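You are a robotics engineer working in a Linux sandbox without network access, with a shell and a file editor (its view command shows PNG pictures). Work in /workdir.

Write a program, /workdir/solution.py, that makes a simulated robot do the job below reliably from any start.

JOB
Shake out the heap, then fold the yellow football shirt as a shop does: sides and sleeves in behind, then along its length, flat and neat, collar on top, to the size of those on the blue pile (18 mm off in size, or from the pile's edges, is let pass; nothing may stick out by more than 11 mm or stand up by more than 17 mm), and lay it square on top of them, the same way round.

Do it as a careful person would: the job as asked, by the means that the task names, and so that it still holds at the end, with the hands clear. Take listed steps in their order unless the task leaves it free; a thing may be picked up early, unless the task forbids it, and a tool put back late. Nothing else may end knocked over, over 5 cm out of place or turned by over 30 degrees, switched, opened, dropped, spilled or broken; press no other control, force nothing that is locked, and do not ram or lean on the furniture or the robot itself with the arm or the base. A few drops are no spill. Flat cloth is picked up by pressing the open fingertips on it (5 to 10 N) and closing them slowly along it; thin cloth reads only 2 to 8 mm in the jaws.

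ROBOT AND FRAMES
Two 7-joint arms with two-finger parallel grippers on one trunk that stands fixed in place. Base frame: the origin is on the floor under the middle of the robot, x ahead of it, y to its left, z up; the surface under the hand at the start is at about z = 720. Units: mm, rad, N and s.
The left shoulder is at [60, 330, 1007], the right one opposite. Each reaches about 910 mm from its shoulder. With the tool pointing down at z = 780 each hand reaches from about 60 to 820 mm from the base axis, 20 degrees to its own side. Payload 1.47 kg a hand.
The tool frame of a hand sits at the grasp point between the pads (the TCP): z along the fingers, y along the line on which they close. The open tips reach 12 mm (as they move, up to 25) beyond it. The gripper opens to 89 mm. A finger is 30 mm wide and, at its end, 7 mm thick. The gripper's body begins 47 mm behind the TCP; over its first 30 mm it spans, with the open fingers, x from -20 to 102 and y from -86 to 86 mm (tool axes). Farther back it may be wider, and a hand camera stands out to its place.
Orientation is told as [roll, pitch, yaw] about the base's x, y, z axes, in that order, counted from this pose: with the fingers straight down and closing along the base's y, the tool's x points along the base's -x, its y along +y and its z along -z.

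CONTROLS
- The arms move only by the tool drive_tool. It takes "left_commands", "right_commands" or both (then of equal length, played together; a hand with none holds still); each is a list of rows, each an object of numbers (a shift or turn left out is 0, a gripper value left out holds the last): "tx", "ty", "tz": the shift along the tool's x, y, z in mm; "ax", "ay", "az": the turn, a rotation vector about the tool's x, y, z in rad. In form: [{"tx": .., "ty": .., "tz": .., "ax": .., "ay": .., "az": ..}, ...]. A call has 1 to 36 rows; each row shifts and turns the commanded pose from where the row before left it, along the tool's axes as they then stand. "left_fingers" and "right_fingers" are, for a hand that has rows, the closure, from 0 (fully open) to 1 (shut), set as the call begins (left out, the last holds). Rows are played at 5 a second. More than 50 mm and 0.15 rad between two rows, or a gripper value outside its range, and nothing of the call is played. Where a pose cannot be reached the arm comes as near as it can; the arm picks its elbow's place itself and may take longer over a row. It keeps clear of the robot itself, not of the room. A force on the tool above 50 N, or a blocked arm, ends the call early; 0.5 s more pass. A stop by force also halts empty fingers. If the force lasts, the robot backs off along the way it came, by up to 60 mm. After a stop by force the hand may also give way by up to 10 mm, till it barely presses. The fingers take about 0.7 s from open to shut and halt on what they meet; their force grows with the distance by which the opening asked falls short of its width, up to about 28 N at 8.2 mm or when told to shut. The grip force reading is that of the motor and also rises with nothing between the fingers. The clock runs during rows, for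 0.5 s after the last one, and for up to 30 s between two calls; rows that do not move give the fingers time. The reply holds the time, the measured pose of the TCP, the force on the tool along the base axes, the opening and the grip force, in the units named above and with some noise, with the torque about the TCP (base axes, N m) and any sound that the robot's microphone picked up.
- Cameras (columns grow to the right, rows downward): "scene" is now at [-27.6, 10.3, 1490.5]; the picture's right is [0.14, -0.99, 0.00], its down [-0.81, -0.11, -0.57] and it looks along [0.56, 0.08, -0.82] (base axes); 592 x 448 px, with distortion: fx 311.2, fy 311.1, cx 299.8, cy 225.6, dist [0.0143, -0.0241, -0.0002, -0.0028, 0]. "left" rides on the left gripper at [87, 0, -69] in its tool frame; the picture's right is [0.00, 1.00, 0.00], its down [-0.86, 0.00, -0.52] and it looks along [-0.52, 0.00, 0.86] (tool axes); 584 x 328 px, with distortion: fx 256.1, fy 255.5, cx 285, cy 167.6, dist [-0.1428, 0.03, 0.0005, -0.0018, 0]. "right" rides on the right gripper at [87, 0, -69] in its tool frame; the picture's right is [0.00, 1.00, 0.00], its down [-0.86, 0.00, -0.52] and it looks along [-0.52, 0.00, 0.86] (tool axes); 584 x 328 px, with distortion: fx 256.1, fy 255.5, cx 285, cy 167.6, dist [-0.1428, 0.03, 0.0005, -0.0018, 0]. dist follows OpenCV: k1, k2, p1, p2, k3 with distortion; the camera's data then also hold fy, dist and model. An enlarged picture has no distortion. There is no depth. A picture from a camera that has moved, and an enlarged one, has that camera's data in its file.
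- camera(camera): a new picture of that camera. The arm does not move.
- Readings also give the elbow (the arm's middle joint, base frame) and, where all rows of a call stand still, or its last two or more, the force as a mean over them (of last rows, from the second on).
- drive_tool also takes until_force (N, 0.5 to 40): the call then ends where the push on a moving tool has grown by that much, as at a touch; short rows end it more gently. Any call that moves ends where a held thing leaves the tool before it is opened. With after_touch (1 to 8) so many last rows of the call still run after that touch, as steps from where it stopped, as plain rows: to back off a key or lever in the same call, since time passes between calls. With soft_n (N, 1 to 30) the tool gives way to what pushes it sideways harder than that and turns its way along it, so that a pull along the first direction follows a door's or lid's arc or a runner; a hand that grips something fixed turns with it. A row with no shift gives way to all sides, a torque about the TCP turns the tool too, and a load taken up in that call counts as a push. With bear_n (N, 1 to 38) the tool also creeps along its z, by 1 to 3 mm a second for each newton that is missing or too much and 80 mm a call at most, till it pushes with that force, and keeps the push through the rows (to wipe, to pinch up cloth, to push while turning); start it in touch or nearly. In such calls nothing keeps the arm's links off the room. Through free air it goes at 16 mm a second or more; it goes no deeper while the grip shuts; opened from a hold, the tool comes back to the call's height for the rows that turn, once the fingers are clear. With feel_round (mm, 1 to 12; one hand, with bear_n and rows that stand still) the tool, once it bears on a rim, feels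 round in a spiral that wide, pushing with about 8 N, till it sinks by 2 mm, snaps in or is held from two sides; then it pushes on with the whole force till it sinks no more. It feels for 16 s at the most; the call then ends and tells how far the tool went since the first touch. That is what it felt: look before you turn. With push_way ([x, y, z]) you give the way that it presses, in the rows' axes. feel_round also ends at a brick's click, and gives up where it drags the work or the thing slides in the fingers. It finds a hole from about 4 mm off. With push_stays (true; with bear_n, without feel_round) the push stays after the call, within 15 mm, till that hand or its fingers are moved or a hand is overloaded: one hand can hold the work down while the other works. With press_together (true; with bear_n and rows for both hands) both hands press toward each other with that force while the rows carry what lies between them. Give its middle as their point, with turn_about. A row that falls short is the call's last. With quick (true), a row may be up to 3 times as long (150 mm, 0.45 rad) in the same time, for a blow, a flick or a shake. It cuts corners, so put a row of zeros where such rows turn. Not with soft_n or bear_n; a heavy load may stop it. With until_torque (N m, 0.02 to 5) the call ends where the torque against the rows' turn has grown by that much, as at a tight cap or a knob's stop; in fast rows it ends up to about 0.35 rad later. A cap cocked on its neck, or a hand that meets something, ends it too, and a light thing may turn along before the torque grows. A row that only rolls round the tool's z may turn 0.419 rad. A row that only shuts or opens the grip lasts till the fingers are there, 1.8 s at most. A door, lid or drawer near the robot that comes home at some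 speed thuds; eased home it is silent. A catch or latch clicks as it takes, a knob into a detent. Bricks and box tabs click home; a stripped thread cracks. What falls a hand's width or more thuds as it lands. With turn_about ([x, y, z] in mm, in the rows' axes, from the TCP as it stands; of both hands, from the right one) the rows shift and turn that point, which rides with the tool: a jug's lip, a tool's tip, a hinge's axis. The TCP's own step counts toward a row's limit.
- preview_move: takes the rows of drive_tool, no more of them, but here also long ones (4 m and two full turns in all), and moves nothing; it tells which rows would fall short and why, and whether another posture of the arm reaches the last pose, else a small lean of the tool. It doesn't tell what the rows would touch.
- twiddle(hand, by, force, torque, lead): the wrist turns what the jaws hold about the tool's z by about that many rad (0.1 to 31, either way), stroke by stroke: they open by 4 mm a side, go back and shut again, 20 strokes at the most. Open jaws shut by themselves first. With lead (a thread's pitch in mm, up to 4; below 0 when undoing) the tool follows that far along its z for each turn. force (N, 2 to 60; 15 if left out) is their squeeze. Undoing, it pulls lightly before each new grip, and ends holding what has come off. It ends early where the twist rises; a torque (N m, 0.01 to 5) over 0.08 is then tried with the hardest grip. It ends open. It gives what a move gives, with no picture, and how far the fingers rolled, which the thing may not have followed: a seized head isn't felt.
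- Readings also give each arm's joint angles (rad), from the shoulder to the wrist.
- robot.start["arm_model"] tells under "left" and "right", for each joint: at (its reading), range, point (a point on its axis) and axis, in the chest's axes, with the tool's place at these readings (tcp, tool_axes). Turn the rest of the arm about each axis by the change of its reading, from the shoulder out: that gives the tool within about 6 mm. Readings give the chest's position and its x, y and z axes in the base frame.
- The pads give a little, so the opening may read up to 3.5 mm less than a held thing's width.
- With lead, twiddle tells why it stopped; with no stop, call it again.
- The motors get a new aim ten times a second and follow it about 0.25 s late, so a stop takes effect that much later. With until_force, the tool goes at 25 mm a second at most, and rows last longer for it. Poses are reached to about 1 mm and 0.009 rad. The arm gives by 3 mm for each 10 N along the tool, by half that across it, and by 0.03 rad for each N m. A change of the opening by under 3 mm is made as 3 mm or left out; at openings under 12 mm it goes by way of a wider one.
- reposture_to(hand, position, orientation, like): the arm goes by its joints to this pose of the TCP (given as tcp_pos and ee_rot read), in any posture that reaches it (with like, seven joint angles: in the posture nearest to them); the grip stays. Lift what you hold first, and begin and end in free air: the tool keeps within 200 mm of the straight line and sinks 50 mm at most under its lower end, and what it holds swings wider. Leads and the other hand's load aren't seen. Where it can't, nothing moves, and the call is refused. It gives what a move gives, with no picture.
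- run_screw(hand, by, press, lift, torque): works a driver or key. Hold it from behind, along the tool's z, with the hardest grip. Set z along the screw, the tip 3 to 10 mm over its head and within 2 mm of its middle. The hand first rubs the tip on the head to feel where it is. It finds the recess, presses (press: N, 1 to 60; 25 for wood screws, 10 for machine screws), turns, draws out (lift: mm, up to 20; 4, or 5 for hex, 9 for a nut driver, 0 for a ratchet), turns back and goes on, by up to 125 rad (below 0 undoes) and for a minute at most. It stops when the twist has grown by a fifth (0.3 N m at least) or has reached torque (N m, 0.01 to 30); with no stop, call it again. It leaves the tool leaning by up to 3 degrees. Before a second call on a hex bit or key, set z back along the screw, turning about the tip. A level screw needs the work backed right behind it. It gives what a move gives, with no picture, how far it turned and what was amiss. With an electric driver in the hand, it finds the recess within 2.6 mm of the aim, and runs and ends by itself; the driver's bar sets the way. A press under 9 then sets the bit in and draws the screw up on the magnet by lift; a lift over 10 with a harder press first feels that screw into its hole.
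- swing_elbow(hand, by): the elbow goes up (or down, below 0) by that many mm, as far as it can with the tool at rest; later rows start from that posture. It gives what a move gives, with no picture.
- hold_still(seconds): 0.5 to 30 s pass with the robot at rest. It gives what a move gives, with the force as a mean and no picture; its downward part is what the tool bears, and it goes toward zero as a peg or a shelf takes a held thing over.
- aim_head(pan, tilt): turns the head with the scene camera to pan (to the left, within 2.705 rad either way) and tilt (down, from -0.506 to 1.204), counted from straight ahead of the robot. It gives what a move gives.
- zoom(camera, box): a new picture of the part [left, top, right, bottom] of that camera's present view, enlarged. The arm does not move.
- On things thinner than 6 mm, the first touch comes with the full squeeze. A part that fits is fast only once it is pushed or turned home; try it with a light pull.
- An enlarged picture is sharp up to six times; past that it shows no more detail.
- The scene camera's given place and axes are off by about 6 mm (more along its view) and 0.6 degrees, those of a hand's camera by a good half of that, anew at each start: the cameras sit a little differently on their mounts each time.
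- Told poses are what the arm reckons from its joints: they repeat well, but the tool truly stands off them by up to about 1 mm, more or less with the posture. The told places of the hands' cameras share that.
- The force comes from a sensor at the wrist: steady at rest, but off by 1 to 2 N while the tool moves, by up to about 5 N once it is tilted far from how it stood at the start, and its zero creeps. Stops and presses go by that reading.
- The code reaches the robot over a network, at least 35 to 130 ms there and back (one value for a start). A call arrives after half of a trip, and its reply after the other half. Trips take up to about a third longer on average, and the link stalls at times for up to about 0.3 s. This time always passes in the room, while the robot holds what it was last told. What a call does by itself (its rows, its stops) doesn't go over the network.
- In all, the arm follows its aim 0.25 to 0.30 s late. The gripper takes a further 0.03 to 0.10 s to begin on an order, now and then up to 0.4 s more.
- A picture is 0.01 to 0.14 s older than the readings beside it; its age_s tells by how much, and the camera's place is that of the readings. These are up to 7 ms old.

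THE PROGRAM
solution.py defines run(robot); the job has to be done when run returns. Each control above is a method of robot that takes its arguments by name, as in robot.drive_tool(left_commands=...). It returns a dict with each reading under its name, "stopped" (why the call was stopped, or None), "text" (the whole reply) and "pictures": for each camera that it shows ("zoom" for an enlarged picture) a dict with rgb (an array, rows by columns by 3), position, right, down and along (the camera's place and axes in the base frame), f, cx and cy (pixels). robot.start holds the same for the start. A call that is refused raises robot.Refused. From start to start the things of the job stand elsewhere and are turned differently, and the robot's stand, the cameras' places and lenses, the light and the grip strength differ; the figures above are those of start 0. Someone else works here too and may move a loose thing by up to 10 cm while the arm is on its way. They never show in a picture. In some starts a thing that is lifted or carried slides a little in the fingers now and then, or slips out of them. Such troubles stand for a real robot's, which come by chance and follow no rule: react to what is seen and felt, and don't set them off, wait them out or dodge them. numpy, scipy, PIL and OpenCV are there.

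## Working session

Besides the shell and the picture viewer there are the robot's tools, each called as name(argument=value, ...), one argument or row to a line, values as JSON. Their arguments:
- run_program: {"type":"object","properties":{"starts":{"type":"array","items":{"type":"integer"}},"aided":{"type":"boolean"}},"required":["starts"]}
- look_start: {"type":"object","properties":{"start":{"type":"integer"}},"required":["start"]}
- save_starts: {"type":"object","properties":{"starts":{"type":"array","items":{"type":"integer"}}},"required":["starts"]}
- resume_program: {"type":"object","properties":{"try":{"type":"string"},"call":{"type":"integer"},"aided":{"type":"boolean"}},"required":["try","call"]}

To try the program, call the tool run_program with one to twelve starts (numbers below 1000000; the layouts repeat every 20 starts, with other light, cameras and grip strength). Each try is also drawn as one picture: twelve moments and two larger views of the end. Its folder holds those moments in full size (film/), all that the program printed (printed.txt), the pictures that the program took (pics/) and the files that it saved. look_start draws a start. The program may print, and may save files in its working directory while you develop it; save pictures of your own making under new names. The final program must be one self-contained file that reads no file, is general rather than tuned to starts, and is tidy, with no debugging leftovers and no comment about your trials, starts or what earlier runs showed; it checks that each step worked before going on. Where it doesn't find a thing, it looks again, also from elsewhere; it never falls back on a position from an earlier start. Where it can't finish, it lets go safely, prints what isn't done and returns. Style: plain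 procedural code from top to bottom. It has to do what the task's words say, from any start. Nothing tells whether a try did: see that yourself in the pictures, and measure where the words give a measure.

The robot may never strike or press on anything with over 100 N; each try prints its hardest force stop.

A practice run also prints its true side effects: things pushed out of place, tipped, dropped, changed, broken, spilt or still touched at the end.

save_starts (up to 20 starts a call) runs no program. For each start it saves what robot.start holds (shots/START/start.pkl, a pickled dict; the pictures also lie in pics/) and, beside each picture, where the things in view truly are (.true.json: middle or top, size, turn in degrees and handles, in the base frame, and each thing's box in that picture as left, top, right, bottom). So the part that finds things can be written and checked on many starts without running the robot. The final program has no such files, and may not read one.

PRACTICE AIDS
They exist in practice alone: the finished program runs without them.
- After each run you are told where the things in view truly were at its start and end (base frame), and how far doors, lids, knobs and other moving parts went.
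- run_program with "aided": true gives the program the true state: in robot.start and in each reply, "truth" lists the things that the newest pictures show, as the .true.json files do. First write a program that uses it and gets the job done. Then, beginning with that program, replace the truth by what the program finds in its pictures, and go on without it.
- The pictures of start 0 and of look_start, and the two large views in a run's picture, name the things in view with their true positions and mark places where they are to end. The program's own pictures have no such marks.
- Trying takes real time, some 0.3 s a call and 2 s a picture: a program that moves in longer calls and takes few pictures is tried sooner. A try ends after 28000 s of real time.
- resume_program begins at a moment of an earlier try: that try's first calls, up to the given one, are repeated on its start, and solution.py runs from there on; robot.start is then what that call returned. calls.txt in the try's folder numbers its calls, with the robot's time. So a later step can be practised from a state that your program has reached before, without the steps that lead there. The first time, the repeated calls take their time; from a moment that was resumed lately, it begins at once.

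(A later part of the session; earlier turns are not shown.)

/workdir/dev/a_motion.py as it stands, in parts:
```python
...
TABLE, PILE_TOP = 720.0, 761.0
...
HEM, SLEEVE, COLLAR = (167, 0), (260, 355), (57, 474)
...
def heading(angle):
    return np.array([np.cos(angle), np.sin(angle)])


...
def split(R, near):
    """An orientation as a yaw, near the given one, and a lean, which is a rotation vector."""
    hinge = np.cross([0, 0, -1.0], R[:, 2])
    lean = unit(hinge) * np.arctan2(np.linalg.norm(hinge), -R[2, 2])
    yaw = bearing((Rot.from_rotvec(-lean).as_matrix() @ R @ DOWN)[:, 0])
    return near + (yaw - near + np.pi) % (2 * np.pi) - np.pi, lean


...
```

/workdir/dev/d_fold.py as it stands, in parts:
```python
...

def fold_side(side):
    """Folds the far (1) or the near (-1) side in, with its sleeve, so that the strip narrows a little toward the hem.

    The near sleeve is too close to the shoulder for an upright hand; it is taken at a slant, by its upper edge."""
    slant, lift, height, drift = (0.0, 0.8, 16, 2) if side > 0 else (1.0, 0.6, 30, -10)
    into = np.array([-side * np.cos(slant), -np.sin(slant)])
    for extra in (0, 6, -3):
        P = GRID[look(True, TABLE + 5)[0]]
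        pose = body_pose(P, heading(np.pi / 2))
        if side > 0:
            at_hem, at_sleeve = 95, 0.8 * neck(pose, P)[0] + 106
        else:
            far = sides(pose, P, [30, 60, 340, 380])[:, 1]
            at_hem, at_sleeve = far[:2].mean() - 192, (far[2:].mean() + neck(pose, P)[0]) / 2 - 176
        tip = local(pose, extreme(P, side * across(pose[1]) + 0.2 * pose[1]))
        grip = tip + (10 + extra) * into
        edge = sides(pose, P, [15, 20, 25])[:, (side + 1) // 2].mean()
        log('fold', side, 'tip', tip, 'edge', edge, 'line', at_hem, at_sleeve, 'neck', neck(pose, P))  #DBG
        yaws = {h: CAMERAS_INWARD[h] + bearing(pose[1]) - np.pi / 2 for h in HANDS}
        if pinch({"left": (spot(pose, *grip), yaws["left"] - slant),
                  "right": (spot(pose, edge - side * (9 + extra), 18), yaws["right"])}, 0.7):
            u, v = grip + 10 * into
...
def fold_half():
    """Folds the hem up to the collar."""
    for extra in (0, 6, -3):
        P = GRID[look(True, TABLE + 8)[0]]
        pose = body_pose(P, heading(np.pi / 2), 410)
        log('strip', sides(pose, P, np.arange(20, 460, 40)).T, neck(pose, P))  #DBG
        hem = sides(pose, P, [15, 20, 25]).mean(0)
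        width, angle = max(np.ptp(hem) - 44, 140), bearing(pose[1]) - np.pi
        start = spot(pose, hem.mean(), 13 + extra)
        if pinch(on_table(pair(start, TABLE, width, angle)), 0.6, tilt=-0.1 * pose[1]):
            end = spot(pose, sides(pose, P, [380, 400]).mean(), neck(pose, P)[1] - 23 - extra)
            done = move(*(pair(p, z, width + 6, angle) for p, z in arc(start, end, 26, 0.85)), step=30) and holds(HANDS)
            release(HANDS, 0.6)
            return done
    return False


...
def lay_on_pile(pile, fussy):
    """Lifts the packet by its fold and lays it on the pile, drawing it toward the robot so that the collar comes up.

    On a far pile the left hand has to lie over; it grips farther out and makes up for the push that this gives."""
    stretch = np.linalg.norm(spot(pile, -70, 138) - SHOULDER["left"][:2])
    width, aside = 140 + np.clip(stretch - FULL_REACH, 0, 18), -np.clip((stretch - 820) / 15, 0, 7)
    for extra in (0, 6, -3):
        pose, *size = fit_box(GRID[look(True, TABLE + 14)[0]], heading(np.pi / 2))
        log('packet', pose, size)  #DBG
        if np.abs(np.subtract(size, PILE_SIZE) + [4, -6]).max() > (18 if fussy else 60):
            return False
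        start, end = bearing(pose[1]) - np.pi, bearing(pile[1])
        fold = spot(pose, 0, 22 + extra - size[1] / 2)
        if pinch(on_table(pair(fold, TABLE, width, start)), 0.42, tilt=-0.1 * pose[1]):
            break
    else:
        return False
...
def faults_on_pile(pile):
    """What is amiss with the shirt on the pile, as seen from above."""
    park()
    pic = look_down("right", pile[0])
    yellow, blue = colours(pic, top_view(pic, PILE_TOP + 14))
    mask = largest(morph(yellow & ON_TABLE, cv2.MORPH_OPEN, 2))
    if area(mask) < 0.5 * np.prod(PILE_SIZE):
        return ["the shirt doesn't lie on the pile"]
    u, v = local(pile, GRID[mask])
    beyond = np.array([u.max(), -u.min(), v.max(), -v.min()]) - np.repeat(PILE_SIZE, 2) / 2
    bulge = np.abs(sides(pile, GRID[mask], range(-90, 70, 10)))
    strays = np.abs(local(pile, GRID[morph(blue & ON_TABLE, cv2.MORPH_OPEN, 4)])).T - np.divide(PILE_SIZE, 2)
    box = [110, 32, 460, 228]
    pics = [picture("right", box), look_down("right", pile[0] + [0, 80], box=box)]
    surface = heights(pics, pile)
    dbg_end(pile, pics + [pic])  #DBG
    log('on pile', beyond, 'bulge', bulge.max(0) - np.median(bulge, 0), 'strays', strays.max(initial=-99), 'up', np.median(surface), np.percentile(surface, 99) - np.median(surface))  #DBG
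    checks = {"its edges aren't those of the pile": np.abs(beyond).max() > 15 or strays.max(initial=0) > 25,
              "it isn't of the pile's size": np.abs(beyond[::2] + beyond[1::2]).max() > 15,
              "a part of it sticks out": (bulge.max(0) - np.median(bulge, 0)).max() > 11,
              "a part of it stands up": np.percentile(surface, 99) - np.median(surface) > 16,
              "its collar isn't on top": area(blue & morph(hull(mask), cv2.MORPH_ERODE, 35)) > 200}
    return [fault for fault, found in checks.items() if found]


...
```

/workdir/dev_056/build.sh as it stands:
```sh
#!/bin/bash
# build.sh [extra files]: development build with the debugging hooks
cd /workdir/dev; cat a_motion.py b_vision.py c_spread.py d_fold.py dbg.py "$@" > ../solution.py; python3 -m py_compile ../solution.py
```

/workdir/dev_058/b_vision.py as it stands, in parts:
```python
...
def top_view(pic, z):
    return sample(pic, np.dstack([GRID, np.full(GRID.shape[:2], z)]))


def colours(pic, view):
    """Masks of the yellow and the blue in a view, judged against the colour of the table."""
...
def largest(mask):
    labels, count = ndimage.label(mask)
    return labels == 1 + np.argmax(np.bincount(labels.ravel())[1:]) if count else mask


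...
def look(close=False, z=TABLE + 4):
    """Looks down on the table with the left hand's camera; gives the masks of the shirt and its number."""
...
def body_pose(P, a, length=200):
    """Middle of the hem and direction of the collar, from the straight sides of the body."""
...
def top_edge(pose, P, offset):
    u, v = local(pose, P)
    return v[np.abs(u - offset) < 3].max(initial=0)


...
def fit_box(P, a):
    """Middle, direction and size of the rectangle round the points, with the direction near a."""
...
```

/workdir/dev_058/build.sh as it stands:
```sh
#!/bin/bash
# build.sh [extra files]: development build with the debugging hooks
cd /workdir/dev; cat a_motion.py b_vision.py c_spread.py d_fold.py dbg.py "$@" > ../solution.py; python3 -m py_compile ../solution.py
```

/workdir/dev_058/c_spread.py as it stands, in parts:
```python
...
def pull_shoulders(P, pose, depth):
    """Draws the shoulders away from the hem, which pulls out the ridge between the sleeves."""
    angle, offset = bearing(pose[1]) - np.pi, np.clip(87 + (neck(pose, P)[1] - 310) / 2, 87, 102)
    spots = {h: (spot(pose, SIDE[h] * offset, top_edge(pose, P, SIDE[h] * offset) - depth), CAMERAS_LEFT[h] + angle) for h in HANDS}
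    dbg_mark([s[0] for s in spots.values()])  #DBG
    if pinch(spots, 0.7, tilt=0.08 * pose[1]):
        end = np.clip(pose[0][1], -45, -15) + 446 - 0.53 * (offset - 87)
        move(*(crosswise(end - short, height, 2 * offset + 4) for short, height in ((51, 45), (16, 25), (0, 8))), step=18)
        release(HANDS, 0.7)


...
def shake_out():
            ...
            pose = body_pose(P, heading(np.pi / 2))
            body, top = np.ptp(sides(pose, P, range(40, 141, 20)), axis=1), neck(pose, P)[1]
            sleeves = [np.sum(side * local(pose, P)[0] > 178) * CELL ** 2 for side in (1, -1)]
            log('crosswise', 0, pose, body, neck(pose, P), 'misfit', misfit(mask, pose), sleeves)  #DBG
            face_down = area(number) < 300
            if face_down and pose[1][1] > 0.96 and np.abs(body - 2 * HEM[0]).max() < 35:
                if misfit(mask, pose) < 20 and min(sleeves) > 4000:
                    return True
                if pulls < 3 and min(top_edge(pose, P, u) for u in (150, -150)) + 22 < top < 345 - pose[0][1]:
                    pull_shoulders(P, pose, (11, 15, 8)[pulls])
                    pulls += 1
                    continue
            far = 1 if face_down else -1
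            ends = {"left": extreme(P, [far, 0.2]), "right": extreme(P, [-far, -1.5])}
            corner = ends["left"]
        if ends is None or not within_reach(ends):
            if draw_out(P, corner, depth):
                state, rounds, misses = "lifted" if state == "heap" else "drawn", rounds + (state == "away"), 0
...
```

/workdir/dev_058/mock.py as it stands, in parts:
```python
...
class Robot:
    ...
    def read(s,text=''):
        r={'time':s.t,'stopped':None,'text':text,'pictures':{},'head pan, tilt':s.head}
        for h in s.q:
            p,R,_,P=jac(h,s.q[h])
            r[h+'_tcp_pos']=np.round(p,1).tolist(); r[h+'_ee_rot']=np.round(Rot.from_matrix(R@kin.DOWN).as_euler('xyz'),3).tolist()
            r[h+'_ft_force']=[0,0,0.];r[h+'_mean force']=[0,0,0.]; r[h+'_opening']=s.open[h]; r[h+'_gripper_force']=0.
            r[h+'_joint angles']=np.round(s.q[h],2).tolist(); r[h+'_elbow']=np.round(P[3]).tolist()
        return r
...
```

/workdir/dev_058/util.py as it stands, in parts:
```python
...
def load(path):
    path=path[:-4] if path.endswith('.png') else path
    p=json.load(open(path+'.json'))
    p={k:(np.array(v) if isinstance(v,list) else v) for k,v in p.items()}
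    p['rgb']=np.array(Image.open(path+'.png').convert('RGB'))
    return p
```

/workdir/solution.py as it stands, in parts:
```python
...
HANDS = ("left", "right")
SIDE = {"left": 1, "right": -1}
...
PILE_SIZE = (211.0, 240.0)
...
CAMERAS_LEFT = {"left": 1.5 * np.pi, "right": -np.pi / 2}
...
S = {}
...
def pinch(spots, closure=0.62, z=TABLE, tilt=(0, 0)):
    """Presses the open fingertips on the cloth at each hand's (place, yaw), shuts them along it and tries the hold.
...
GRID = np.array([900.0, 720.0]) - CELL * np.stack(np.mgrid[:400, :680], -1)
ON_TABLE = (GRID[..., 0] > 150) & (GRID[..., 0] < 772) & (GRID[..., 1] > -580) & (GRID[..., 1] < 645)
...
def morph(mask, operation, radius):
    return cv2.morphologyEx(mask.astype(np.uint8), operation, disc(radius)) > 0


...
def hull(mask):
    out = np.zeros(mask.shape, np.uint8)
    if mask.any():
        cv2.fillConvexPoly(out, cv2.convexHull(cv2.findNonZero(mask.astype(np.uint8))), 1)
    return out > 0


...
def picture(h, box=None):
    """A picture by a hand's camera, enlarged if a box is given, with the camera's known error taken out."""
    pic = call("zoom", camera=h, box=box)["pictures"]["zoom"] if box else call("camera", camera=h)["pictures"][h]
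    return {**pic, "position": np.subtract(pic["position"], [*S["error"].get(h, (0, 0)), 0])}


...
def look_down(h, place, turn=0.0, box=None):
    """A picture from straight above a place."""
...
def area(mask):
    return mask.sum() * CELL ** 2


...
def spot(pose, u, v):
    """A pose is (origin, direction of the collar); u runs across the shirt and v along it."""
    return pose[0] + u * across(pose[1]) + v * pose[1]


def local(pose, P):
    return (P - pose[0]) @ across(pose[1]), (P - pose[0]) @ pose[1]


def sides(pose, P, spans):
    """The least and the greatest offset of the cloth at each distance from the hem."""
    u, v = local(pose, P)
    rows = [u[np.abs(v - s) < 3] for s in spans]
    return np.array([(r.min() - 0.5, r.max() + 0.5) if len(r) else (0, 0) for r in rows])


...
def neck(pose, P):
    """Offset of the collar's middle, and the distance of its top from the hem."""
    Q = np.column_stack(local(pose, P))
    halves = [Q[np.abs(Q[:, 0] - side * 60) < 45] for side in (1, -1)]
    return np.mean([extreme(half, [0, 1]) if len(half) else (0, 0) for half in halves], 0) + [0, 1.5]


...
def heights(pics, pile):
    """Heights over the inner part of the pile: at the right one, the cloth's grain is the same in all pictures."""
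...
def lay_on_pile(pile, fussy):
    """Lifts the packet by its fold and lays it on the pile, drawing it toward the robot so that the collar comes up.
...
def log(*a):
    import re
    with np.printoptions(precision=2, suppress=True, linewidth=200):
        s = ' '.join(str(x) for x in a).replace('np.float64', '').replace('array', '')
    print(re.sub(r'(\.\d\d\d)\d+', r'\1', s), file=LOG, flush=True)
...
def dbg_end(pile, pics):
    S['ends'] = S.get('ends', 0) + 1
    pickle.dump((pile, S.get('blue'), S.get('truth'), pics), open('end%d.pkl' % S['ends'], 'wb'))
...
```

```bash
cd /workdir/runs; grep -A3 -B7 'STOP' 059_start85/log.txt | cut -c1-260; echo; grep -m1 -A3 -B4 'STOP' 059_start95/log.txt | cut -c1-260; echo; grep -B4 -A3 'TEXT' 059_start88/log.txt | cut -c1-330 | head -30
```

```text
  #191 t=361.7 r=2942 drive_tool {'left_commands': 4, 'right_commands': 4, 'bear_n': 8} 
        l [579.1, 282.4, 746.3] [0.075, -0.002, -3.117] F [-2.4, 0.5, 5.5] o 26.7 q [0.106, 0.518, -0.035, 2.037, 0.168, 0.586, -0.04] e [250.2, 312.1, 1234.9]
        r [373.6, 276.4, 747.1] [0.071, 0.04, -3.114] F [-1.4, -0.4, 4.3] o 26.4 q [0.929, 1.107, 0.354, 1.007, -0.426, 1.136, 1.271] e [216.0, -92.0, 1094.0]
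  #192 t=367.6 r=3024 drive_tool {'left_fingers': 1.0, 'right_fingers': 1.0, 'left_commands': 2, 'right_commands': 2, 'bear_n': 8} 
        l [580.0, 281.2, 746.5] [0.082, 0.0, -3.119] F [-1.5, -1.0, 8.2] o 7.1 q [0.101, 0.52, -0.03, 2.035, 0.175, 0.586, -0.045] e [250.2, 312.1, 1234.9]
        r [374.9, 277.3, 746.8] [0.075, 0.04, -3.115] F [-0.7, -1.2, 8.0] o 3.1 q [0.934, 1.119, 0.351, 0.984, -0.424, 1.15, 1.267] e [215.0, -90.1, 1091.0]
shut [7.1, 3.1] [([580.05, 279.07, 720.59]), ([375.99, 275.38, 720.89])] [([-0.08, -0.  ,  0.  ]), ([-0.08, -0.04,  0.  ])]
  #193 t=368.7 r=3041 drive_tool {'left_commands': 1, 'right_commands': 1} STOP stopped in row 1 (left hand): the held thing left the tool; the commanded pose is now the measured one
        l [578.4, 282.5, 763.8] [0.072, -0.005, -3.117] F [-0.4, -0.1, -0.1] o 0.0 q [0.112, 0.478, -0.042, 2.04, 0.155, 0.628, -0.028] e [240.0, 312.0, 1242.9]
        r [373.6, 275.4, 761.6] [0.08, 0.038, -3.115] F [-0.2, -0.2, -0.4] o 3.1 q [0.93, 1.086, 0.353, 1.0, -0.417, 1.171, 1.265] e [213.9, -92.9, 1099.8]
MISSED [0.0, 3.1]

  #160 t=282.5 r=2450 drive_tool {'left_fingers': 1.0, 'right_fingers': 1.0, 'left_commands': 2, 'right_commands': 2, 'bear_n': 8} 
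        l [589.8, 265.1, 746.9] [0.075, 0.0, -3.128] F [-2.2, 1.3, 9.1] o 7.6 q [0.143, 0.548, -0.042, 1.988, 0.171, 0.604, -0.017] e [256.1, 304.1, 1230.1]
        r [382.8, 257.1, 746.7] [0.073, 0.045, -3.122] F [-0.2, -1.7, 8.0] o 7.6 q [0.89, 1.038, 0.339, 1.133, -0.417, 1.077, 1.271] e [221.0, -103.2, 1113.0]
shut [7.6, 7.6] [([589.83, 263.15, 720.97]), ([384.  , 255.23, 720.8 ])] [([-0.08, -0.  ,  0.  ]), ([-0.08, -0.04,  0.  ])]
  #161 t=283.6 r=2466 drive_tool {'left_commands': 1, 'right_commands': 1} STOP stopped in row 1 (left hand): the held thing left the tool; the commanded pose is now the measured one
        l [587.0, 264.3, 763.9] [0.084, 0.0, -3.128] F [-0.2, 0.0, -0.4] o 0.0 q [0.14, 0.503, -0.038, 2.0, 0.173, 0.635, -0.021] e [246.1, 306.0, 1238.9]
        r [382.0, 255.7, 763.3] [0.087, 0.036, -3.124] F [0.1, -0.4, 0.0] o 3.2 q [0.894, 1.021, 0.342, 1.112, -0.405, 1.131, 1.26] e [219.1, -103.9, 1118.1]
MISSED [0.0, 3.2]

state drawn area 55252.0 number 552.0
  #43 t=75.2 r=562 drive_tool {'left_fingers': 0.62, 'right_fingers': 0.62, 'left_commands': 8, 'right_commands': 8, 'quick': True} 
        l [413.0, 588.0, 885.4] [0.0, -0.002, -1.543] F [0.0, -0.1, 0.1] o 33.6 q [-0.265, 0.002, -0.367, 2.29, 0.002, 0.852, 0.965] e [103.0, 361.0, 1299.8]
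        r [543.0, 200.8, 905.7] [-0.024, 0.466, -0.911] F [-0.4, 0.2, 0.7] o 34.4 q [0.637, 1.251, 0.255, 0.328, 0.225, 1.569, -1.518] e [289.0, -144.0, 1051.1]
        TEXT 43 ['right hand out of reach, approached as far as the arm can: row 7 (row 7: the arm is stretched; short by 37.0 mm and 0.07 rad)']
MISSED [33.6, 34.4]
  #44 t=76.0 r=564 drive_tool {'left_fingers': 0.62, 'right_fingers': 0.62, 'left_commands': 1, 'right_commands': 1} 
        l [412.8, 588.0, 885.3] [-0.002, -0.002, -1.545] F [0.1, 0.1, 0.1] o 33.6 q [-0.265, 0.002, -0.367, 2.288, 0.002, 0.853, 0.963] e [103.0, 361.0, 1299.8]
        r [543.0, 200.6, 905.6] [-0.026, 0.466, -0.911] F [-0.1, 0.1, 0.5] o 34.4 q [0.637, 1.251, 0.255, 0.33, 0.225, 1.569, -1.518] e [288.9, -145.0, 1051.1]
  #45 t=77.0 r=565 drive_tool {'left_commands': 2, 'right_commands': 2} 
        l [412.8, 587.8, 930.9] [0.0, -0.002, -1.545] F [0.2, 0.1, 0.0] o 33.6 q [-0.264, -0.07, -0.361, 2.222, -0.028, 0.986, 0.988] e [83.1, 355.1, 1302.9]
        r [545.9, 195.9, 915.2] [-0.023, 0.466, -0.911] F [0.0, -0.1, 0.9] o 34.0 q [0.621, 1.215, 0.264, 0.372, 0.22, 1.564, -1.522] e [290.0, -149.0, 1062.0]
        TEXT 45 ['right hand out of reach, approached as far as the arm can: row 1 (row 1: the arm is stretched; short by 34.0 mm and 0.0 rad)']
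  #46 t=80.0 r=568 reposture_to {'hand': 'right', 'like': [0.3, -0.49, 0, 2.15, 0, 1.47, -1.3], 'position': [(380.0), (-230.0), (1086.0)], 'orientation': [(0.0), (0.0), (-1.570)]} 
        r [379.7, -230.0, 1086.1] [-0.002, -0.002, -1.571] F [-0.1, 0.6, 0.4] o 34.4 q [0.311, -0.482, -0.007, 2.155, -0.003, 1.471, -1.264] e [-25.0, -357.9, 1291.1]
  #47 t=82.6 r=571 reposture_to {'hand': 'left', 'like': [0.2, -0.2, 0, 1.26, -0.08, 1.72, 0.18], 'position': [(470.084), (270.0), (1330.423)], 'orientation': [(0.0), (0.349), (3.141)]} 
--
state drawn area 55324.0 number 552.0
  #50 t=89.3 r=581 drive_tool {'left_fingers': 0.62, 'right_fingers': 0.62, 'left_commands': 8, 'right_commands': 8, 'quick': True} 
        l [415.5, 579.1, 886.6] [0.007, 0.002, -1.524] F [0.1, 0.1, -0.2] o 34.0 q [-0.278, -0.016, -0.335, 2.307, -0.003, 0.841, 1.009] e [98.0, 359.0, 1301.1]
        r [548.7, 216.5, 900.2] [-0.009, 0.695, -0.941] F [0.1, -0.4, 0.6] o 34.4 q [0.588, 1.3, 0.25, 0.342, 0.456, 1.508, -1.58] e [299.1, -155.0, 1037.1]
        TEXT 50 ['right hand out of reach, approached as far as the arm can: row 7 (row 7: the arm is stretched; short by 18.0 mm and 0.035 rad)']
MISSED [34.0, 34.4]
  #51 t=91.0 r=583 drive_tool {'left_fingers': 0.62, 'right_fingers': 0.62, 'left_commands': 1, 'right_commands': 1} 
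        l [415.0, 580.2, 886.4] [0.007, 0.002, -1.524] F [0.1, 0.0, 0.0] o 34.0 q [-0.279, -0.016, -0.335, 2.306, -0.003, 0.843, 1.005] e [98.9, 359.0, 1301.0]
        r [548.8, 216.4, 900.1] [-0.009, 0.695, -0.941] F [0.1, -0.4, 0.9] o 34.4 q [0.588, 1.3, 0.25, 0.342, 0.456, 1.508, -1.58] e [299.1, -155.1, 1036.1]
  #52 t=92.0 r=585 drive_tool {'left_commands': 2, 'right_commands': 2} 
        l [414.4, 580.0, 931.1] [0.006, 0.0, -1.524] F [-0.1, 0.0, -0.1] o 34.0 q [-0.278, -0.086, -0.332, 2.239, -0.031, 0.979, 1.028] e [78.9, 353.1, 1302.9]
        r [551.3, 210.1, 909.3] [-0.009, 0.695, -0.941] F [-0.4, 0.2, 1.0] o 34.4 q [0.517, 1.218, 0.429, 0.497, 0.297, 1.445, -1.571] e [303.3, -167.1, 1064.0]
        TEXT 52 ['right hand out of reach, approached as far as the arm can: row 1 (row 1: the arm is stretched; short by 34.0 mm and 0.0 rad)']
```

```bash
cd /workdir/dev; python3 - <<'E'
s=open('c_spread.py').read()
s=s.replace("if pinch(spots, 0.7, tilt=0.08 * pose[1]):","if pinch(spots, tilt=0.08 * pose[1]):")
s=s.replace("if pulls < 3 and min(","if pulls < 4 and min(").replace("(11, 15, 8)[pulls]","(8, 6, 11, 8)[pulls]")
open('c_spread.py','w').write(s)
s=open('d_fold.py').read()
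s=s.replace("at_hem, at_sleeve = 95, 0.8","at_hem, at_sleeve = 98, 0.8")
s=s.replace("far[:2].mean() - 192, (far[2:].mean() + neck(pose, P)[0]) / 2 - 176","far[:2].mean() - 198, 0.75 * far[2:].mean() + 0.25 * neck(pose, P)[0] - 202")
s=s.replace("-np.clip((stretch - 820) / 15, 0, 7)","-3 - np.clip((stretch - 820) / 15, 0, 7)")
a=s.index("    beyond = np.array([u.max()"); b=s.index("    return [fault for fault")
s=s[:a]+'''    beyond = np.array([-u.min(), u.max(), -v.min(), v.max()]) - np.repeat(PILE_SIZE, 2) / 2
    flanks = np.abs(sides(pile, GRID[mask], range(-90, 70, 10))) - PILE_SIZE[0] / 2
    usual, past_collar = np.median(flanks, 0), v.max() - v[np.abs(u) < 72].max(initial=0)
    strays = np.abs(local(pile, GRID[morph(blue & ON_TABLE, cv2.MORPH_OPEN, 4)])).T - np.divide(PILE_SIZE, 2)
    box = [110, 32, 460, 228]
    pics = [picture("right", box), look_down("right", pile[0] + [0, 80], box=box)]
    surface = heights(pics, pile)
    dbg_end(pile, pics + [pic])  #DBG
    log('on pile', beyond, usual, 'bulge', flanks.max(0) - usual, past_collar, 'strays', strays.max(initial=-99), 'up', np.median(surface), np.percentile(surface, 99) - np.median(surface))  #DBG
    checks = {"its edges aren't those of the pile": np.abs([*beyond, *usual]).max() > 15 or strays.max(initial=0) > 25,
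              "it isn't of the pile's size": np.abs([beyond[:2].sum(), beyond[2:].sum(), usual.sum()]).max() > 16,
              "a part of it sticks out": max(*(flanks.max(0) - usual), past_collar) > 11,
              "a part of it stands up": np.percentile(surface, 99) - np.median(surface) > 16,
              "its collar isn't on top": area(blue & morph(hull(mask), cv2.MORPH_ERODE, 35)) > 200}
'''+s[b:]
open('d_fold.py','w').write(s)
E
./build.sh; cat > recheck.py <<'E'
import sys, glob, pickle, os, importlib.util, numpy as np
os.system('mkdir -p /tmp/mock'); os.chdir('/tmp/mock')
spec=importlib.util.spec_from_file_location('sol','/workdir/solution.py'); m=importlib.util.module_from_spec(spec); spec.loader.exec_module(m)
m.LOG=sys.stdout; m.park=lambda:None; m.dbg_end=lambda *a:None
for f in sorted(glob.glob('/workdir/runs/'+sys.argv[1]+'*/end*.pkl')):
    pile,_,_,pics=pickle.load(open(f,'rb'))
    m.look_down=lambda h,p,box=None: pics[1] if box else pics[2]; m.picture=lambda h,box: pics[0]
    print(f[-12:],end=' '); print('    ->',m.faults_on_pile(pile))
E
python3 recheck.py 059
```

```text
t81/end1.pkl on pile [-12.76  11.51   2.59  -0.24] [-13.84   5.04] bulge [1.47 6.97] 0.0 strays -99.0 up 792.5 12.0
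    -> []
t82/end1.pkl on pile [-5.19  0.31 -4.35  6.38] [-6.64 -6.18] bulge [1.95 5.92] 0.0 strays -99.0 up 776.0 10.5
    -> []
t84/end1.pkl on pile [ 5.56 -1.57 10.46 -2.07] [ 3.13 -2.25] bulge [2.92 1.08] 0.0 strays -9.485 up 791.0 10.5
    -> []
t85/end1.pkl on pile [-2.5 13.5  4.  -2. ] [-4.  5.] bulge [2. 7.] 0.0 strays -99.0 up 783.5 7.5
    -> []
t88/end1.pkl on pile [-8.85 -2.77  1.54  1.2 ] [-15.08  -4.21] bulge [6.73 1.77] 0.0 strays -99.0 up 783.5 10.5
    -> ["its edges aren't those of the pile", "it isn't of the pile's size"]
t89/end1.pkl on pile [ 3.56  1.4  12.7  -2.79] [-1.75 -1.8 ] bulge [5.59 3.43] 0.0 strays -10.241 up 785.0 9.0
    -> []
t90/end1.pkl on pile [-6.11  8.47  0.59  1.92] [-8.37  5.65] bulge [1.21 3.09] 0.0 strays -99.0 up 788.0 7.5
    -> []
t91/end1.pkl on pile [12.78  4.69  2.37 -0.21] [9.51 1.47] bulge [3.51 3.46] 0.0 strays -99.0 up 789.5 10.5
    -> ["it isn't of the pile's size"]
t92/end1.pkl on pile [-3.09 -0.93  0.86 -3.1 ] [-6.88 -6.67] bulge [4.25 6.19] 0.0 strays -99.0 up 779.0 10.5
    -> []
t95/end1.pkl on pile [-3.5  8.5  3.  -3. ] [-8. -5.] bulge [ 5. 12.] 0.0 strays -99.0 up 786.5 10.5
    -> ['a part of it sticks out']
t96/end1.pkl on pile [ 8.64 15.7  -2.33  9.04] [ 0.51 13.06] bulge [7.84 3.14] 0.0 strays -99.0 up 782.0 10.5
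    -> ["its edges aren't those of the pile", "it isn't of the pile's size"]
t96/end2.pkl on pile [ 5.31 -1.75 -8.02  9.63] [  1.88 -14.  ] bulge [ 3.92 11.18] 0.0 strays -99.0 up 785.0 7.5
    -> ['a part of it sticks out']
t97/end1.pkl on pile [ 8.09 -2.64 -2.38  6.56] [-3.04 -3.04] bulge [10.73  0.89] 0.0 strays -99.0 up 786.5 10.5
    -> []
```

```bash
cd /workdir/dev; cat > farend.py <<'E'
import sys, glob, pickle, json
from PIL import Image
exec(open('/workdir/dev/a_motion.py').read()); exec(open('/workdir/dev/b_vision.py').read())
np.set_printoptions(precision=0, suppress=True, linewidth=220)
ims=[]
for f in sorted(glob.glob('/workdir/runs/'+sys.argv[1]+'*/end*.pkl')):
    pile,_,_,pics=pickle.load(open(f,'rb')); pic=pics[-1]
    y,b=colours(pic,top_view(pic,PILE_TOP+14)); m=largest(morph(y&ON_TABLE,cv2.MORPH_OPEN,2)); P=GRID[m]
    t=np.array([top_edge(pile,P,u) for u in range(-90,91,10)]); u,v=local(pile,P)
    print(f[-11:-4],t,'max-med',round(t.max()-np.median(t)),'max-p75',round(t.max()-np.percentile(t,75)),'pct',v.max()-np.percentile(v,[99.5,99,98]),'sides',np.percentile(u,1)-u.min(),u.max()-np.percentile(u,99))
E
python3 farend.py 059; python3 - <<'E'
from PIL import Image
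import glob
fs=sorted(glob.glob('/workdir/runs/059_start90/pics/*_right.png'))
im=Image.open(fs[-2]); print(fs, im.size); im.crop((180,60,400,280)).resize((880,880),Image.BICUBIC).save('/tmp/o.png')
E
```

```text
81/end1 [ 85. 104. 108. 112. 117. 115. 111. 109. 108. 108. 108. 108. 109. 111. 113. 116. 120. 112. 108.] max-med 10 max-p75 7 pct [ 8. 10. 13.] sides 3.660810090947251 5.771107186103762
82/end1 [106. 114. 113. 115. 116. 110. 108. 109. 109. 110. 110. 109. 109. 109. 126. 124. 119. 117. 115.] max-med 16 max-p75 11 pct [11. 14. 17.] sides 3.9452174023161604 6.07950099172308
84/end1 [ 99.  99. 101. 101. 103. 100.  98.  99.  99.  99.  99. 100. 105. 108. 114. 118. 115. 113. 111.] max-med 17 max-p75 8 pct [ 8. 12. 19.] sides 6.090590706920224 3.6027809514355766
85/end1 [110. 112. 114. 106. 110. 114. 108. 106. 104. 104. 104. 104. 106. 108. 108. 116. 118. 112. 110.] max-med 10 max-p75 6 pct [ 8. 10. 14.] sides 4.0 6.0
88/end1 [ 97. 101. 105. 110. 112. 111. 103.  97.  97.  98. 102. 106. 111. 119. 120. 120. 121. 119. 107.] max-med 14 max-p75 5 pct [ 5.  9. 14.] sides 6.364303748812446 3.7172039431711568
89/end1 [ 94.  94.  97.  99.  98.  98.  95.  96.  98. 100. 103. 106. 110. 115. 115. 108. 108. 105. 103.] max-med 16 max-p75 8 pct [11. 14. 19.] sides 7.63048223731181 4.7158182861283535
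90/end1 [106. 110. 115. 119. 118. 115. 116. 111. 108. 107. 108. 109. 111. 114. 117. 122. 115. 116. 115.] max-med 7 max-p75 6 pct [ 7.  9. 13.] sides 4.4172604621565625 5.521576501101094
91/end1 [105. 116. 117. 112. 114. 114. 109. 108. 107. 108. 109. 111. 115. 120. 113. 110. 108. 108. 101.] max-med 10 max-p75 6 pct [ 8. 11. 14.] sides 6.000493329393166 5.9150536661131525
92/end1 [ 88.  97. 107. 107. 107. 107. 106. 104. 102. 102. 104. 105. 109. 113. 117. 113. 108. 104. 100.] max-med 10 max-p75 9 pct [10. 12. 15.] sides 5.175475712312249 6.627353629900156
95/end1 [ 91. 103. 107. 109. 107. 107. 109. 107. 103. 105. 105. 105. 107. 109. 115. 113. 117. 117. 109.] max-med 10 max-p75 8 pct [ 8. 10. 14.] sides 6.0 8.0
96/end1 [122. 126. 127. 129. 121. 113. 112. 112. 113. 114. 116. 117. 121. 127. 121. 117. 115. 111. 109.] max-med 12 max-p75 7 pct [ 7. 11. 16.] sides 7.087637239826989 6.275716581225993
96/end2 [105. 115. 123. 122. 120. 118. 118. 118. 118. 119. 120. 122. 124. 128. 129. 123. 119. 115. 111.] max-med 10 max-p75 6 pct [ 9. 11. 14.] sides 6.2757160493963084 8.629109928147841
97/end1 [117. 115. 117. 112. 110. 110. 110. 111. 112. 112. 113. 117. 119. 125. 127. 121. 119. 116. 113.] max-med 12 max-p75 9 pct [10. 12. 15.] sides 6.949699188019281 3.577708777958165
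['/workdir/runs/059_start90/pics/000_right.png', '/workdir/runs/059_start90/pics/177_right.png', '/workdir/runs/059_start90/pics/180_right.png', '/workdir/runs/059_start90/pics/184_right.png', '/workdir/runs/059_start90/pics/187_right.png', '/workdir/runs/059_start90/pics/215_right.png'] (584, 328)
```

View /tmp/o.png

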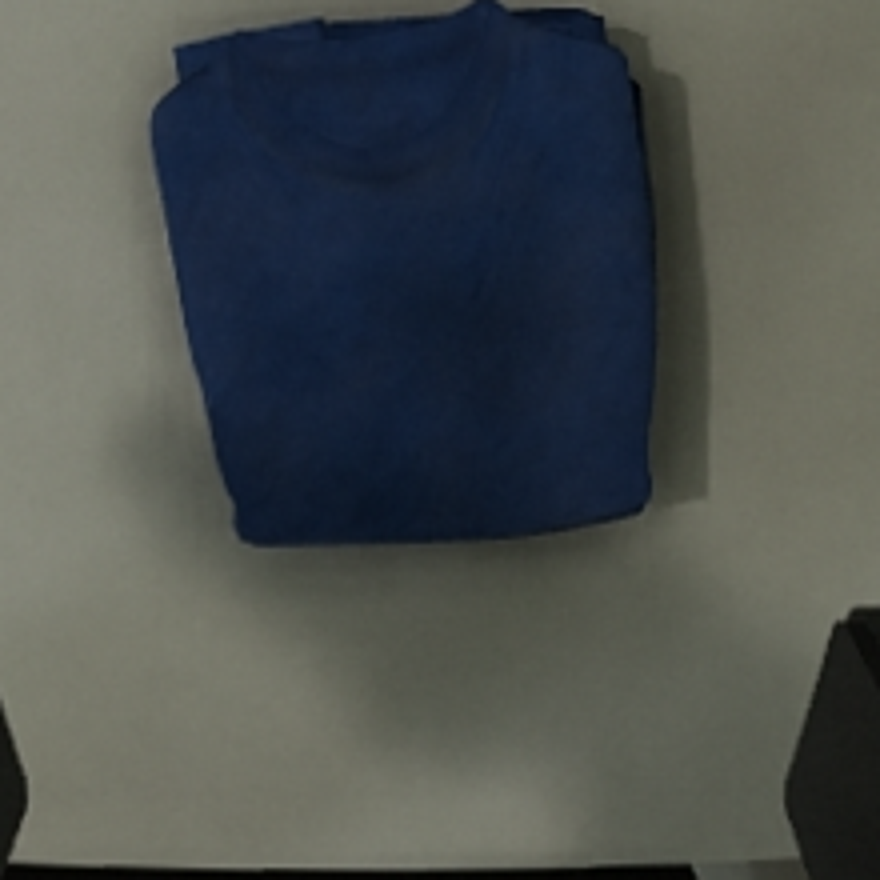

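```bash
cd /workdir/dev; python3 - <<'E'
s=open('d_fold.py').read()
s=s.replace('''def fold_side(side):''','''def laid_out(z, width, length):
    """The shirt's points and pose in a close look; None unless its body is about that wide over that length."""
    mask = look(True, z)[0]
    if area(mask) < 30000:
        return None, None
    P = GRID[mask]
    pose = body_pose(P, heading(np.pi / 2), length)
    widths = np.ptp(sides(pose, P, range(40, length + 1, 20)), axis=1)
    log('widths', widths)  #DBG
    return (P, pose) if np.abs(widths - width).max() < 40 else (None, None)


def fold_side(side):''')
s=s.replace('''        P = GRID[look(True, TABLE + 5)[0]]
        pose = body_pose(P, heading(np.pi / 2))
''','''        P, pose = laid_out(TABLE + 5, 2 * HEM[0] if side > 0 else HEM[0] + 108, 200)
        if pose is None:
            return False
''')
s=s.replace('''        P = GRID[look(True, TABLE + 8)[0]]
        pose = body_pose(P, heading(np.pi / 2), 410)
''','''        P, pose = laid_out(TABLE + 8, 200, 410)
        if pose is None:
            return False
''')
s=s.replace('''        pose, *size = fit_box(GRID[look(True, TABLE + 14)[0]], heading(np.pi / 2))
''','''        mask = look(True, TABLE + 14)[0]
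        if area(mask) < 30000:
            return False
        pose, *size = fit_box(GRID[mask], heading(np.pi / 2))
''')
s=s.replace('''    usual, past_collar = np.median(flanks, 0), v.max() - v[np.abs(u) < 72].max(initial=0)
''','''    usual = np.median(flanks, 0)
    poke = v.max() - np.percentile([top_edge(pile, GRID[mask], offset) for offset in range(-90, 91, 10)], 75)
''').replace('past_collar','poke')
open('d_fold.py','w').write(s)
E
./build.sh; python3 recheck.py 059 | cut -c1-150; python3 - <<'E'
import sys, glob, pickle, re
exec(open('/workdir/dev/a_motion.py').read()); exec(open('/workdir/dev/b_vision.py').read())
out={334:[],275:[],200:[]}
for d in sorted(glob.glob('/workdir/runs/056*')+glob.glob('/workdir/runs/059*')):
    for l in open(d+'/log.txt'):
        if l.startswith('look'): k=int(l.split()[1])
        for key,w,n in (('fold 1',334,200),('fold -1',275,200),('strip',200,410)):
            if l.startswith(key):
                P=GRID[np.load(d+'/k%02d.npz'%k)['mask']]; pose=body_pose(P,heading(np.pi/2),n); W=np.ptp(sides(pose,P,range(40,n+1,20)),axis=1); out[w].append((W.min()-w,W.max()-w,len(P)*4))
for w in out: a=np.array(out[w]); print(w,a.min(0),a.max(0))
E
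```

```text
t81/end1.pkl on pile [-12.76  11.51   2.59  -0.24] [-13.84   5.04] bulge [1.47 6.97] 6.969 strays -99.0 up 792.5 12.0
    -> []
t82/end1.pkl on pile [-5.19  0.31 -4.35  6.38] [-6.64 -6.18] bulge [1.95 5.92] 10.724 strays -99.0 up 776.0 10.5
    -> []
t84/end1.pkl on pile [ 5.56 -1.57 10.46 -2.07] [ 3.13 -2.25] bulge [2.92 1.08] 8.448 strays -9.485 up 791.0 10.5
    -> []
t85/end1.pkl on pile [-2.5 13.5  4.  -2. ] [-4.  5.] bulge [2. 7.] 6.0 strays -99.0 up 783.5 7.5
    -> []
t88/end1.pkl on pile [-8.85 -2.77  1.54  1.2 ] [-15.08  -4.21] bulge [6.73 1.77] 5.857 strays -99.0 up 783.5 10.5
    -> ["its edges aren't those of the pile", "it isn't of the pile's size"]
t89/end1.pkl on pile [ 3.56  1.4  12.7  -2.79] [-1.75 -1.8 ] bulge [5.59 3.43] 10.147 strays -10.241 up 785.0 9.0
    -> []
t90/end1.pkl on pile [-6.11  8.47  0.59  1.92] [-8.37  5.65] bulge [1.21 3.09] 5.852 strays -99.0 up 788.0 7.5
    -> []
t91/end1.pkl on pile [12.78  4.69  2.37 -0.21] [9.51 1.47] bulge [3.51 3.46] 5.889 strays -99.0 up 789.5 10.5
    -> ["it isn't of the pile's size"]
t92/end1.pkl on pile [-3.09 -0.93  0.86 -3.1 ] [-6.88 -6.67] bulge [4.25 6.19] 9.076 strays -99.0 up 779.0 10.5
    -> []
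t95/end1.pkl on pile [-3.5  8.5  3.  -3. ] [-8. -5.] bulge [ 5. 12.] 8.0 strays -99.0 up 786.5 10.5
    -> ['a part of it sticks out']
t96/end1.pkl on pile [ 8.64 15.7  -2.33  9.04] [ 0.51 13.06] bulge [7.84 3.14] 7.452 strays -99.0 up 782.0 10.5
    -> ["its edges aren't those of the pile", "it isn't of the pile's size"]
t96/end2.pkl on pile [ 5.31 -1.75 -8.02  9.63] [  1.88 -14.  ] bulge [ 3.92 11.18] 7.060 strays -99.0 up 785.0 7.5
    -> ['a part of it sticks out']
t97/end1.pkl on pile [ 8.09 -2.64 -2.38  6.56] [-3.04 -3.04] bulge [10.73  0.89] 8.944 strays -99.0 up 786.5 10.5
    -> []
334 [-9.56338162e-01  5.45207449e+00  1.63284000e+05] [1.51827516e+01 1.71822360e+01 1.73996000e+05]
275 [-1.99367397e+01 -1.79052235e+01  1.20588000e+05] [2.16203314e+00 1.60724713e+01 1.37356000e+05]
200 [-2.09960070e+01 -1.09916019e+01  8.38520000e+04] [3.30888453e+00 2.13715143e+01 9.73960000e+04]
```

```bash
cd /workdir/dev; sed -i 's/"""The shirt.s points and pose in a close look; None unless its body is about that wide over that length."""/"""The shirt'"'"'s points and pose in a close look; both are None unless its body is about that wide over that length."""/' d_fold.py
cat > final.sh <<'E'
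#!/bin/bash
cd /workdir/dev; python3 - <<'P'
parts = [''.join(l for l in open(f) if '#DBG' not in l).strip('\n') for f in ('a_motion.py', 'b_vision.py', 'c_spread.py', 'd_fold.py')]
open('../solution.py', 'w').write('\n\n\n'.join(parts) + '\n')
P
python3 -m py_compile ../solution.py
E
chmod +x final.sh; ./final.sh; wc ../solution.py; grep -nE 'dbg|log\(|open\(|DBG' ../solution.py; python3 -m pyflakes ../solution.py; awk 'length>128' ../solution.py; python3 - <<'E'
import ast,re
s=open('/workdir/solution.py').read(); t=ast.parse(s)
names=[n.name for n in t.body if isinstance(n,ast.FunctionDef)]+[x.id for n in t.body if isinstance(n,ast.Assign) for x in ast.walk(n.targets[0]) if isinstance(x,ast.Name)]
print([n for n in names if len(re.findall(r'\b'+n+r'\b',s))<2])
import builtins,symtable
def walk(tb):
    for sy in tb.get_symbols():
        if sy.is_global() and sy.is_referenced() and sy.get_name() not in names+['cv2','np','ndimage','Rot'] and not hasattr(builtins,sy.get_name()): print('undefined',sy.get_name())
    for c in tb.get_children(): walk(c)
walk(symtable.symtable(s,'s','exec'))
E
sed -n '/- folding/,$p' ../solution.py
```

```text
  867  5436 39051 ../solution.py
512:            grain = np.log(sample(pic, np.dstack([places, np.full(places.shape[:2], z)]))[..., :2].sum(-1) + 8)
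    spots = {h: (spot(pose, SIDE[h] * offset, top_edge(pose, P, SIDE[h] * offset) - depth), CAMERAS_LEFT[h] + angle) for h in HANDS}
['run']
undefined h
# ---------------------------------------------------------------- folding

def arc(start, end, height, lift):
    """Points on the way of a corner that is folded over, ending at that height above the table."""
    for angle in np.linspace(0, np.pi, 9)[1:]:
        rise = max(lift * np.linalg.norm(end - start) / 2, 30) * np.sin(angle) + height * angle / np.pi
        yield start + (end - start) * (1 - np.cos(angle)) / 2, TABLE + max(rise, 14)


def laid_out(z, width, length):
    """The shirt's points and pose in a close look; both are None unless its body is about that wide over that length."""
    mask = look(True, z)[0]
    if area(mask) < 30000:
        return None, None
    P = GRID[mask]
    pose = body_pose(P, heading(np.pi / 2), length)
    widths = np.ptp(sides(pose, P, range(40, length + 1, 20)), axis=1)
    return (P, pose) if np.abs(widths - width).max() < 40 else (None, None)


def fold_side(side):
    """Folds the far (1) or the near (-1) side in, with its sleeve, so that the strip narrows a little toward the hem.

    The near sleeve is too close to the shoulder for an upright hand; it is taken at a slant, by its upper edge."""
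    slant, lift, height, drift = (0.0, 0.8, 16, 2) if side > 0 else (1.0, 0.6, 30, -10)
    into = np.array([-side * np.cos(slant), -np.sin(slant)])
    for extra in (0, 6, -3):
        P, pose = laid_out(TABLE + 5, 2 * HEM[0] if side > 0 else HEM[0] + 108, 200)
        if pose is None:
            return False
        if side > 0:
            at_hem, at_sleeve = 98, 0.8 * neck(pose, P)[0] + 106
        else:
            far = sides(pose, P, [30, 60, 340, 380])[:, 1]
            at_hem, at_sleeve = far[:2].mean() - 198, 0.75 * far[2:].mean() + 0.25 * neck(pose, P)[0] - 202
        tip = local(pose, extreme(P, side * across(pose[1]) + 0.2 * pose[1]))
        grip = tip + (10 + extra) * into
        edge = sides(pose, P, [15, 20, 25])[:, (side + 1) // 2].mean()
        yaws = {h: CAMERAS_INWARD[h] + bearing(pose[1]) - np.pi / 2 for h in HANDS}
        if pinch({"left": (spot(pose, *grip), yaws["left"] - slant),
                  "right": (spot(pose, edge - side * (9 + extra), 18), yaws["right"])}, 0.7):
            u, v = grip + 10 * into
            sleeve = arc(tips("left")[:2], spot(pose, 2 * at_sleeve - u, v + drift), height, lift)
            hem = arc(tips("right")[:2], spot(pose, 2 * at_hem - edge + side * (26 + extra), 21), 14, 0.85)
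            turns = yaws["left"] + slant * np.linspace(-1, 1, 9)[1:]
            legs = ({"left": ([*p, y], yaw), "right": ([*q, z],)} for (p, y), (q, z), yaw in zip(sleeve, hem, turns))
            done = move(*legs, step=25) and holds(HANDS)
            if done and side < 0:
                # The leading finger brushes the sleeve out flat as the jaws open.
                ahead = np.array([*heading(turns[-1] - np.pi / 2), 0])
                move(shifted(["left"], 14 * ahead), step=5, fingers={"left": 0.7})
                move(shifted(["left"], 38 * ahead - [0, 0, 10]), step=12)
            release(HANDS, 0.7)
            return done
    return False


def fold_half():
    """Folds the hem up to the collar."""
    for extra in (0, 6, -3):
        P, pose = laid_out(TABLE + 8, 200, 410)
        if pose is None:
            return False
        hem = sides(pose, P, [15, 20, 25]).mean(0)
        width, angle = max(np.ptp(hem) - 44, 140), bearing(pose[1]) - np.pi
        start = spot(pose, hem.mean(), 13 + extra)
        if pinch(on_table(pair(start, TABLE, width, angle)), 0.6, tilt=-0.1 * pose[1]):
            end = spot(pose, sides(pose, P, [380, 400]).mean(), neck(pose, P)[1] - 23 - extra)
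            done = move(*(pair(p, z, width + 6, angle) for p, z in arc(start, end, 26, 0.85)), step=30) and holds(HANDS)
            release(HANDS, 0.6)
            return done
    return False


def on_table(goals):
    return {h: (goal[0][:2], goal[1]) for h, goal in goals.items()}


def lay_on_pile(pile, fussy):
    """Lifts the packet by its fold and lays it on the pile, drawing it toward the robot so that the collar comes up.

    On a far pile the left hand has to lie over; it grips farther out and makes up for the push that this gives."""
    stretch = np.linalg.norm(spot(pile, -70, 138) - SHOULDER["left"][:2])
    width, aside = 140 + np.clip(stretch - FULL_REACH, 0, 18), -3 - np.clip((stretch - 820) / 15, 0, 7)
    for extra in (0, 6, -3):
        mask = look(True, TABLE + 14)[0]
        if area(mask) < 30000:
            return False
        pose, *size = fit_box(GRID[mask], heading(np.pi / 2))
        if np.abs(np.subtract(size, PILE_SIZE) + [4, -6]).max() > (18 if fussy else 60):
            return False
        start, end = bearing(pose[1]) - np.pi, bearing(pile[1])
        fold = spot(pose, 0, 22 + extra - size[1] / 2)
        if pinch(on_table(pair(fold, TABLE, width, start)), 0.42, tilt=-0.1 * pose[1]):
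            break
    else:
        return False

    def along_pile(v):
        out = spot(pile, aside - width / 2, v) - SHOULDER["left"][:2]
        return spot(pile, aside, v) - unit(out) * max(np.linalg.norm(out) - FULL_REACH, 0)

    def over_pile(*points):
        return [pair(along_pile(v), PILE_TOP + height, width, end) for v, height in points]

    rise = [pair(fold + v * pose[1], z, width, start) for v, z in ((10, 780), (40, 860), (90, 940), (120, 1030))]
    here, there = fold + 120 * pose[1], along_pile(138)
    carry = [pair(here + (there - here) * k ** 2, 1030, width, start + (end - start) * k) for k in np.linspace(0, 1, 7)[1:]]
    lower = over_pile((138, 213), (94, 196), (44, 168), (1, 131), (-33, 86), (-54, 44), (-61, 19))
    for legs in (rise, carry, lower):
        if not (move(*legs, step=28) and holds(HANDS)):
            put_down()
            return False
    # As the jaws open, the far fingers draw the pinched lip out flat.
    move(*over_pile((-73, 19)), step=5, fingers={h: 0.7 for h in HANDS})
    move(*over_pile((-95, 25), (-101, 85)), step=15)
    for v in (-92, 15):
        move(*over_pile((v, 85), (v, 80), (v, 27)), step=28, fingers={h: 1 for h in HANDS})
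        stay(HANDS, 2, bear_n=8)
        move(*over_pile((v, 85)))
    return True


def faults_on_pile(pile):
    """What is amiss with the shirt on the pile, as seen from above."""
    park()
    pic = look_down("right", pile[0])
    yellow, blue = colours(pic, top_view(pic, PILE_TOP + 14))
    mask = largest(morph(yellow & ON_TABLE, cv2.MORPH_OPEN, 2))
    if area(mask) < 0.5 * np.prod(PILE_SIZE):
        return ["the shirt doesn't lie on the pile"]
    u, v = local(pile, GRID[mask])
    beyond = np.array([-u.min(), u.max(), -v.min(), v.max()]) - np.repeat(PILE_SIZE, 2) / 2
    flanks = np.abs(sides(pile, GRID[mask], range(-90, 70, 10))) - PILE_SIZE[0] / 2
    usual = np.median(flanks, 0)
    poke = v.max() - np.percentile([top_edge(pile, GRID[mask], offset) for offset in range(-90, 91, 10)], 75)
    strays = np.abs(local(pile, GRID[morph(blue & ON_TABLE, cv2.MORPH_OPEN, 4)])).T - np.divide(PILE_SIZE, 2)
    box = [110, 32, 460, 228]
    pics = [picture("right", box), look_down("right", pile[0] + [0, 80], box=box)]
    surface = heights(pics, pile)
    checks = {"its edges aren't those of the pile": np.abs([*beyond, *usual]).max() > 15 or strays.max(initial=0) > 25,
              "it isn't of the pile's size": np.abs([beyond[:2].sum(), beyond[2:].sum(), usual.sum()]).max() > 16,
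              "a part of it sticks out": max(*(flanks.max(0) - usual), poke) > 11,
              "a part of it stands up": np.percentile(surface, 99) - np.median(surface) > 16,
              "its collar isn't on top": area(blue & morph(hull(mask), cv2.MORPH_ERODE, 35)) > 200}
    return [fault for fault, found in checks.items() if found]


def run(robot):
    S.update(robot=robot, last=robot.start, aim={}, error={})
    for attempt in range(4):
        try:
            faults = ["the shirt isn't shaken out, folded or laid on the pile"]
            if not shake_out():
                break
            faults = ["the shirt isn't folded or laid on the pile"]
            if not (fold_side(1) and fold_side(-1) and fold_half()):
                continue
            park()
            pile = find_pile()
            if pile is None:
                faults = ["the blue pile wasn't found, so the folded shirt lies on the table"]
                break
            faults = ["the shirt isn't laid on the pile"]
            if lay_on_pile(pile, attempt < 3):
                faults = faults_on_pile(pile)
                if not faults:
                    break
        except robot.Refused as why:
            print("A move was refused:", why)
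            put_down()
    park()
    print("Not done: " + "; ".join(faults) if faults else "The shirt lies folded on the pile.")
python3.13: No module named pyflakes
```

```bash
cd /workdir/dev; python3 - <<'E'
s=open('c_spread.py').read()
s=s.replace("""    spots = {h: (spot(pose, SIDE[h] * offset, top_edge(pose, P, SIDE[h] * offset) - depth), CAMERAS_LEFT[h] + angle) for h in HANDS}
""","""    spots = {h: (spot(pose, side * offset, top_edge(pose, P, side * offset) - depth), CAMERAS_LEFT[h] + angle)
             for h, side in SIDE.items()}
""")
open('c_spread.py','w').write(s)
E
./final.sh; python3 - <<'E'
import symtable
s=open('/workdir/solution.py').read()
def walk(tb):
    for sy in tb.get_symbols():
        if sy.get_name()=='h' and sy.is_global(): print('global h in',tb.get_name())
    for c in tb.get_children(): walk(c)
walk(symtable.symtable(s,'s','exec'))
E
cat > mockfold.py <<'E'
import sys; sys.path.insert(0,'/workdir/dev')
import mock, numpy as np, os, importlib.util, cv2
from PIL import Image
def T(k):
    t=np.array(Image.open('/workdir/runs/059_start90/v%02d.png'%k).convert('RGB')); t[t.sum(-1)==0]=np.median(t[t.sum(-1)>0],0); return t
os.system('rm -rf /tmp/mock; mkdir -p /tmp/mock'); os.chdir('/tmp/mock')
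spec=importlib.util.spec_from_file_location('sol','/workdir/solution.py'); m=importlib.util.module_from_spec(spec); spec.loader.exec_module(m)
r=mock.Robot(0,[T(6)]); m.S.update(robot=r,last=r.start,aim={},error={})
P=m.GRID[m.look(True)[0]]; pose=m.body_pose(P,m.heading(np.pi/2)); print(m.pull_shoulders(P,pose,8), r.n)
for k,f in ((8,lambda:m.fold_side(1)),(9,lambda:m.fold_side(-1)),(10,m.fold_half),(11,lambda:m.lay_on_pile((np.array([602.,-393]),m.heading(0.07)),True)),(8,m.fold_half),(8,lambda:m.fold_side(-1))):
    r.tex=[T(k)]; print(k,f(),r.n)
print(m.faults_on_pile((np.array([602.,-393]),m.heading(0.07))))
E
timeout 400 python3 mockfold.py
```

```text
global h in top
None 12
8 True 25
9 True 40
10 True 53
11 True 74
8 False 78
8 False 82
["its edges aren't those of the pile", "it isn't of the pile's size", 'a part of it sticks out', 'a part of it stands up']
```

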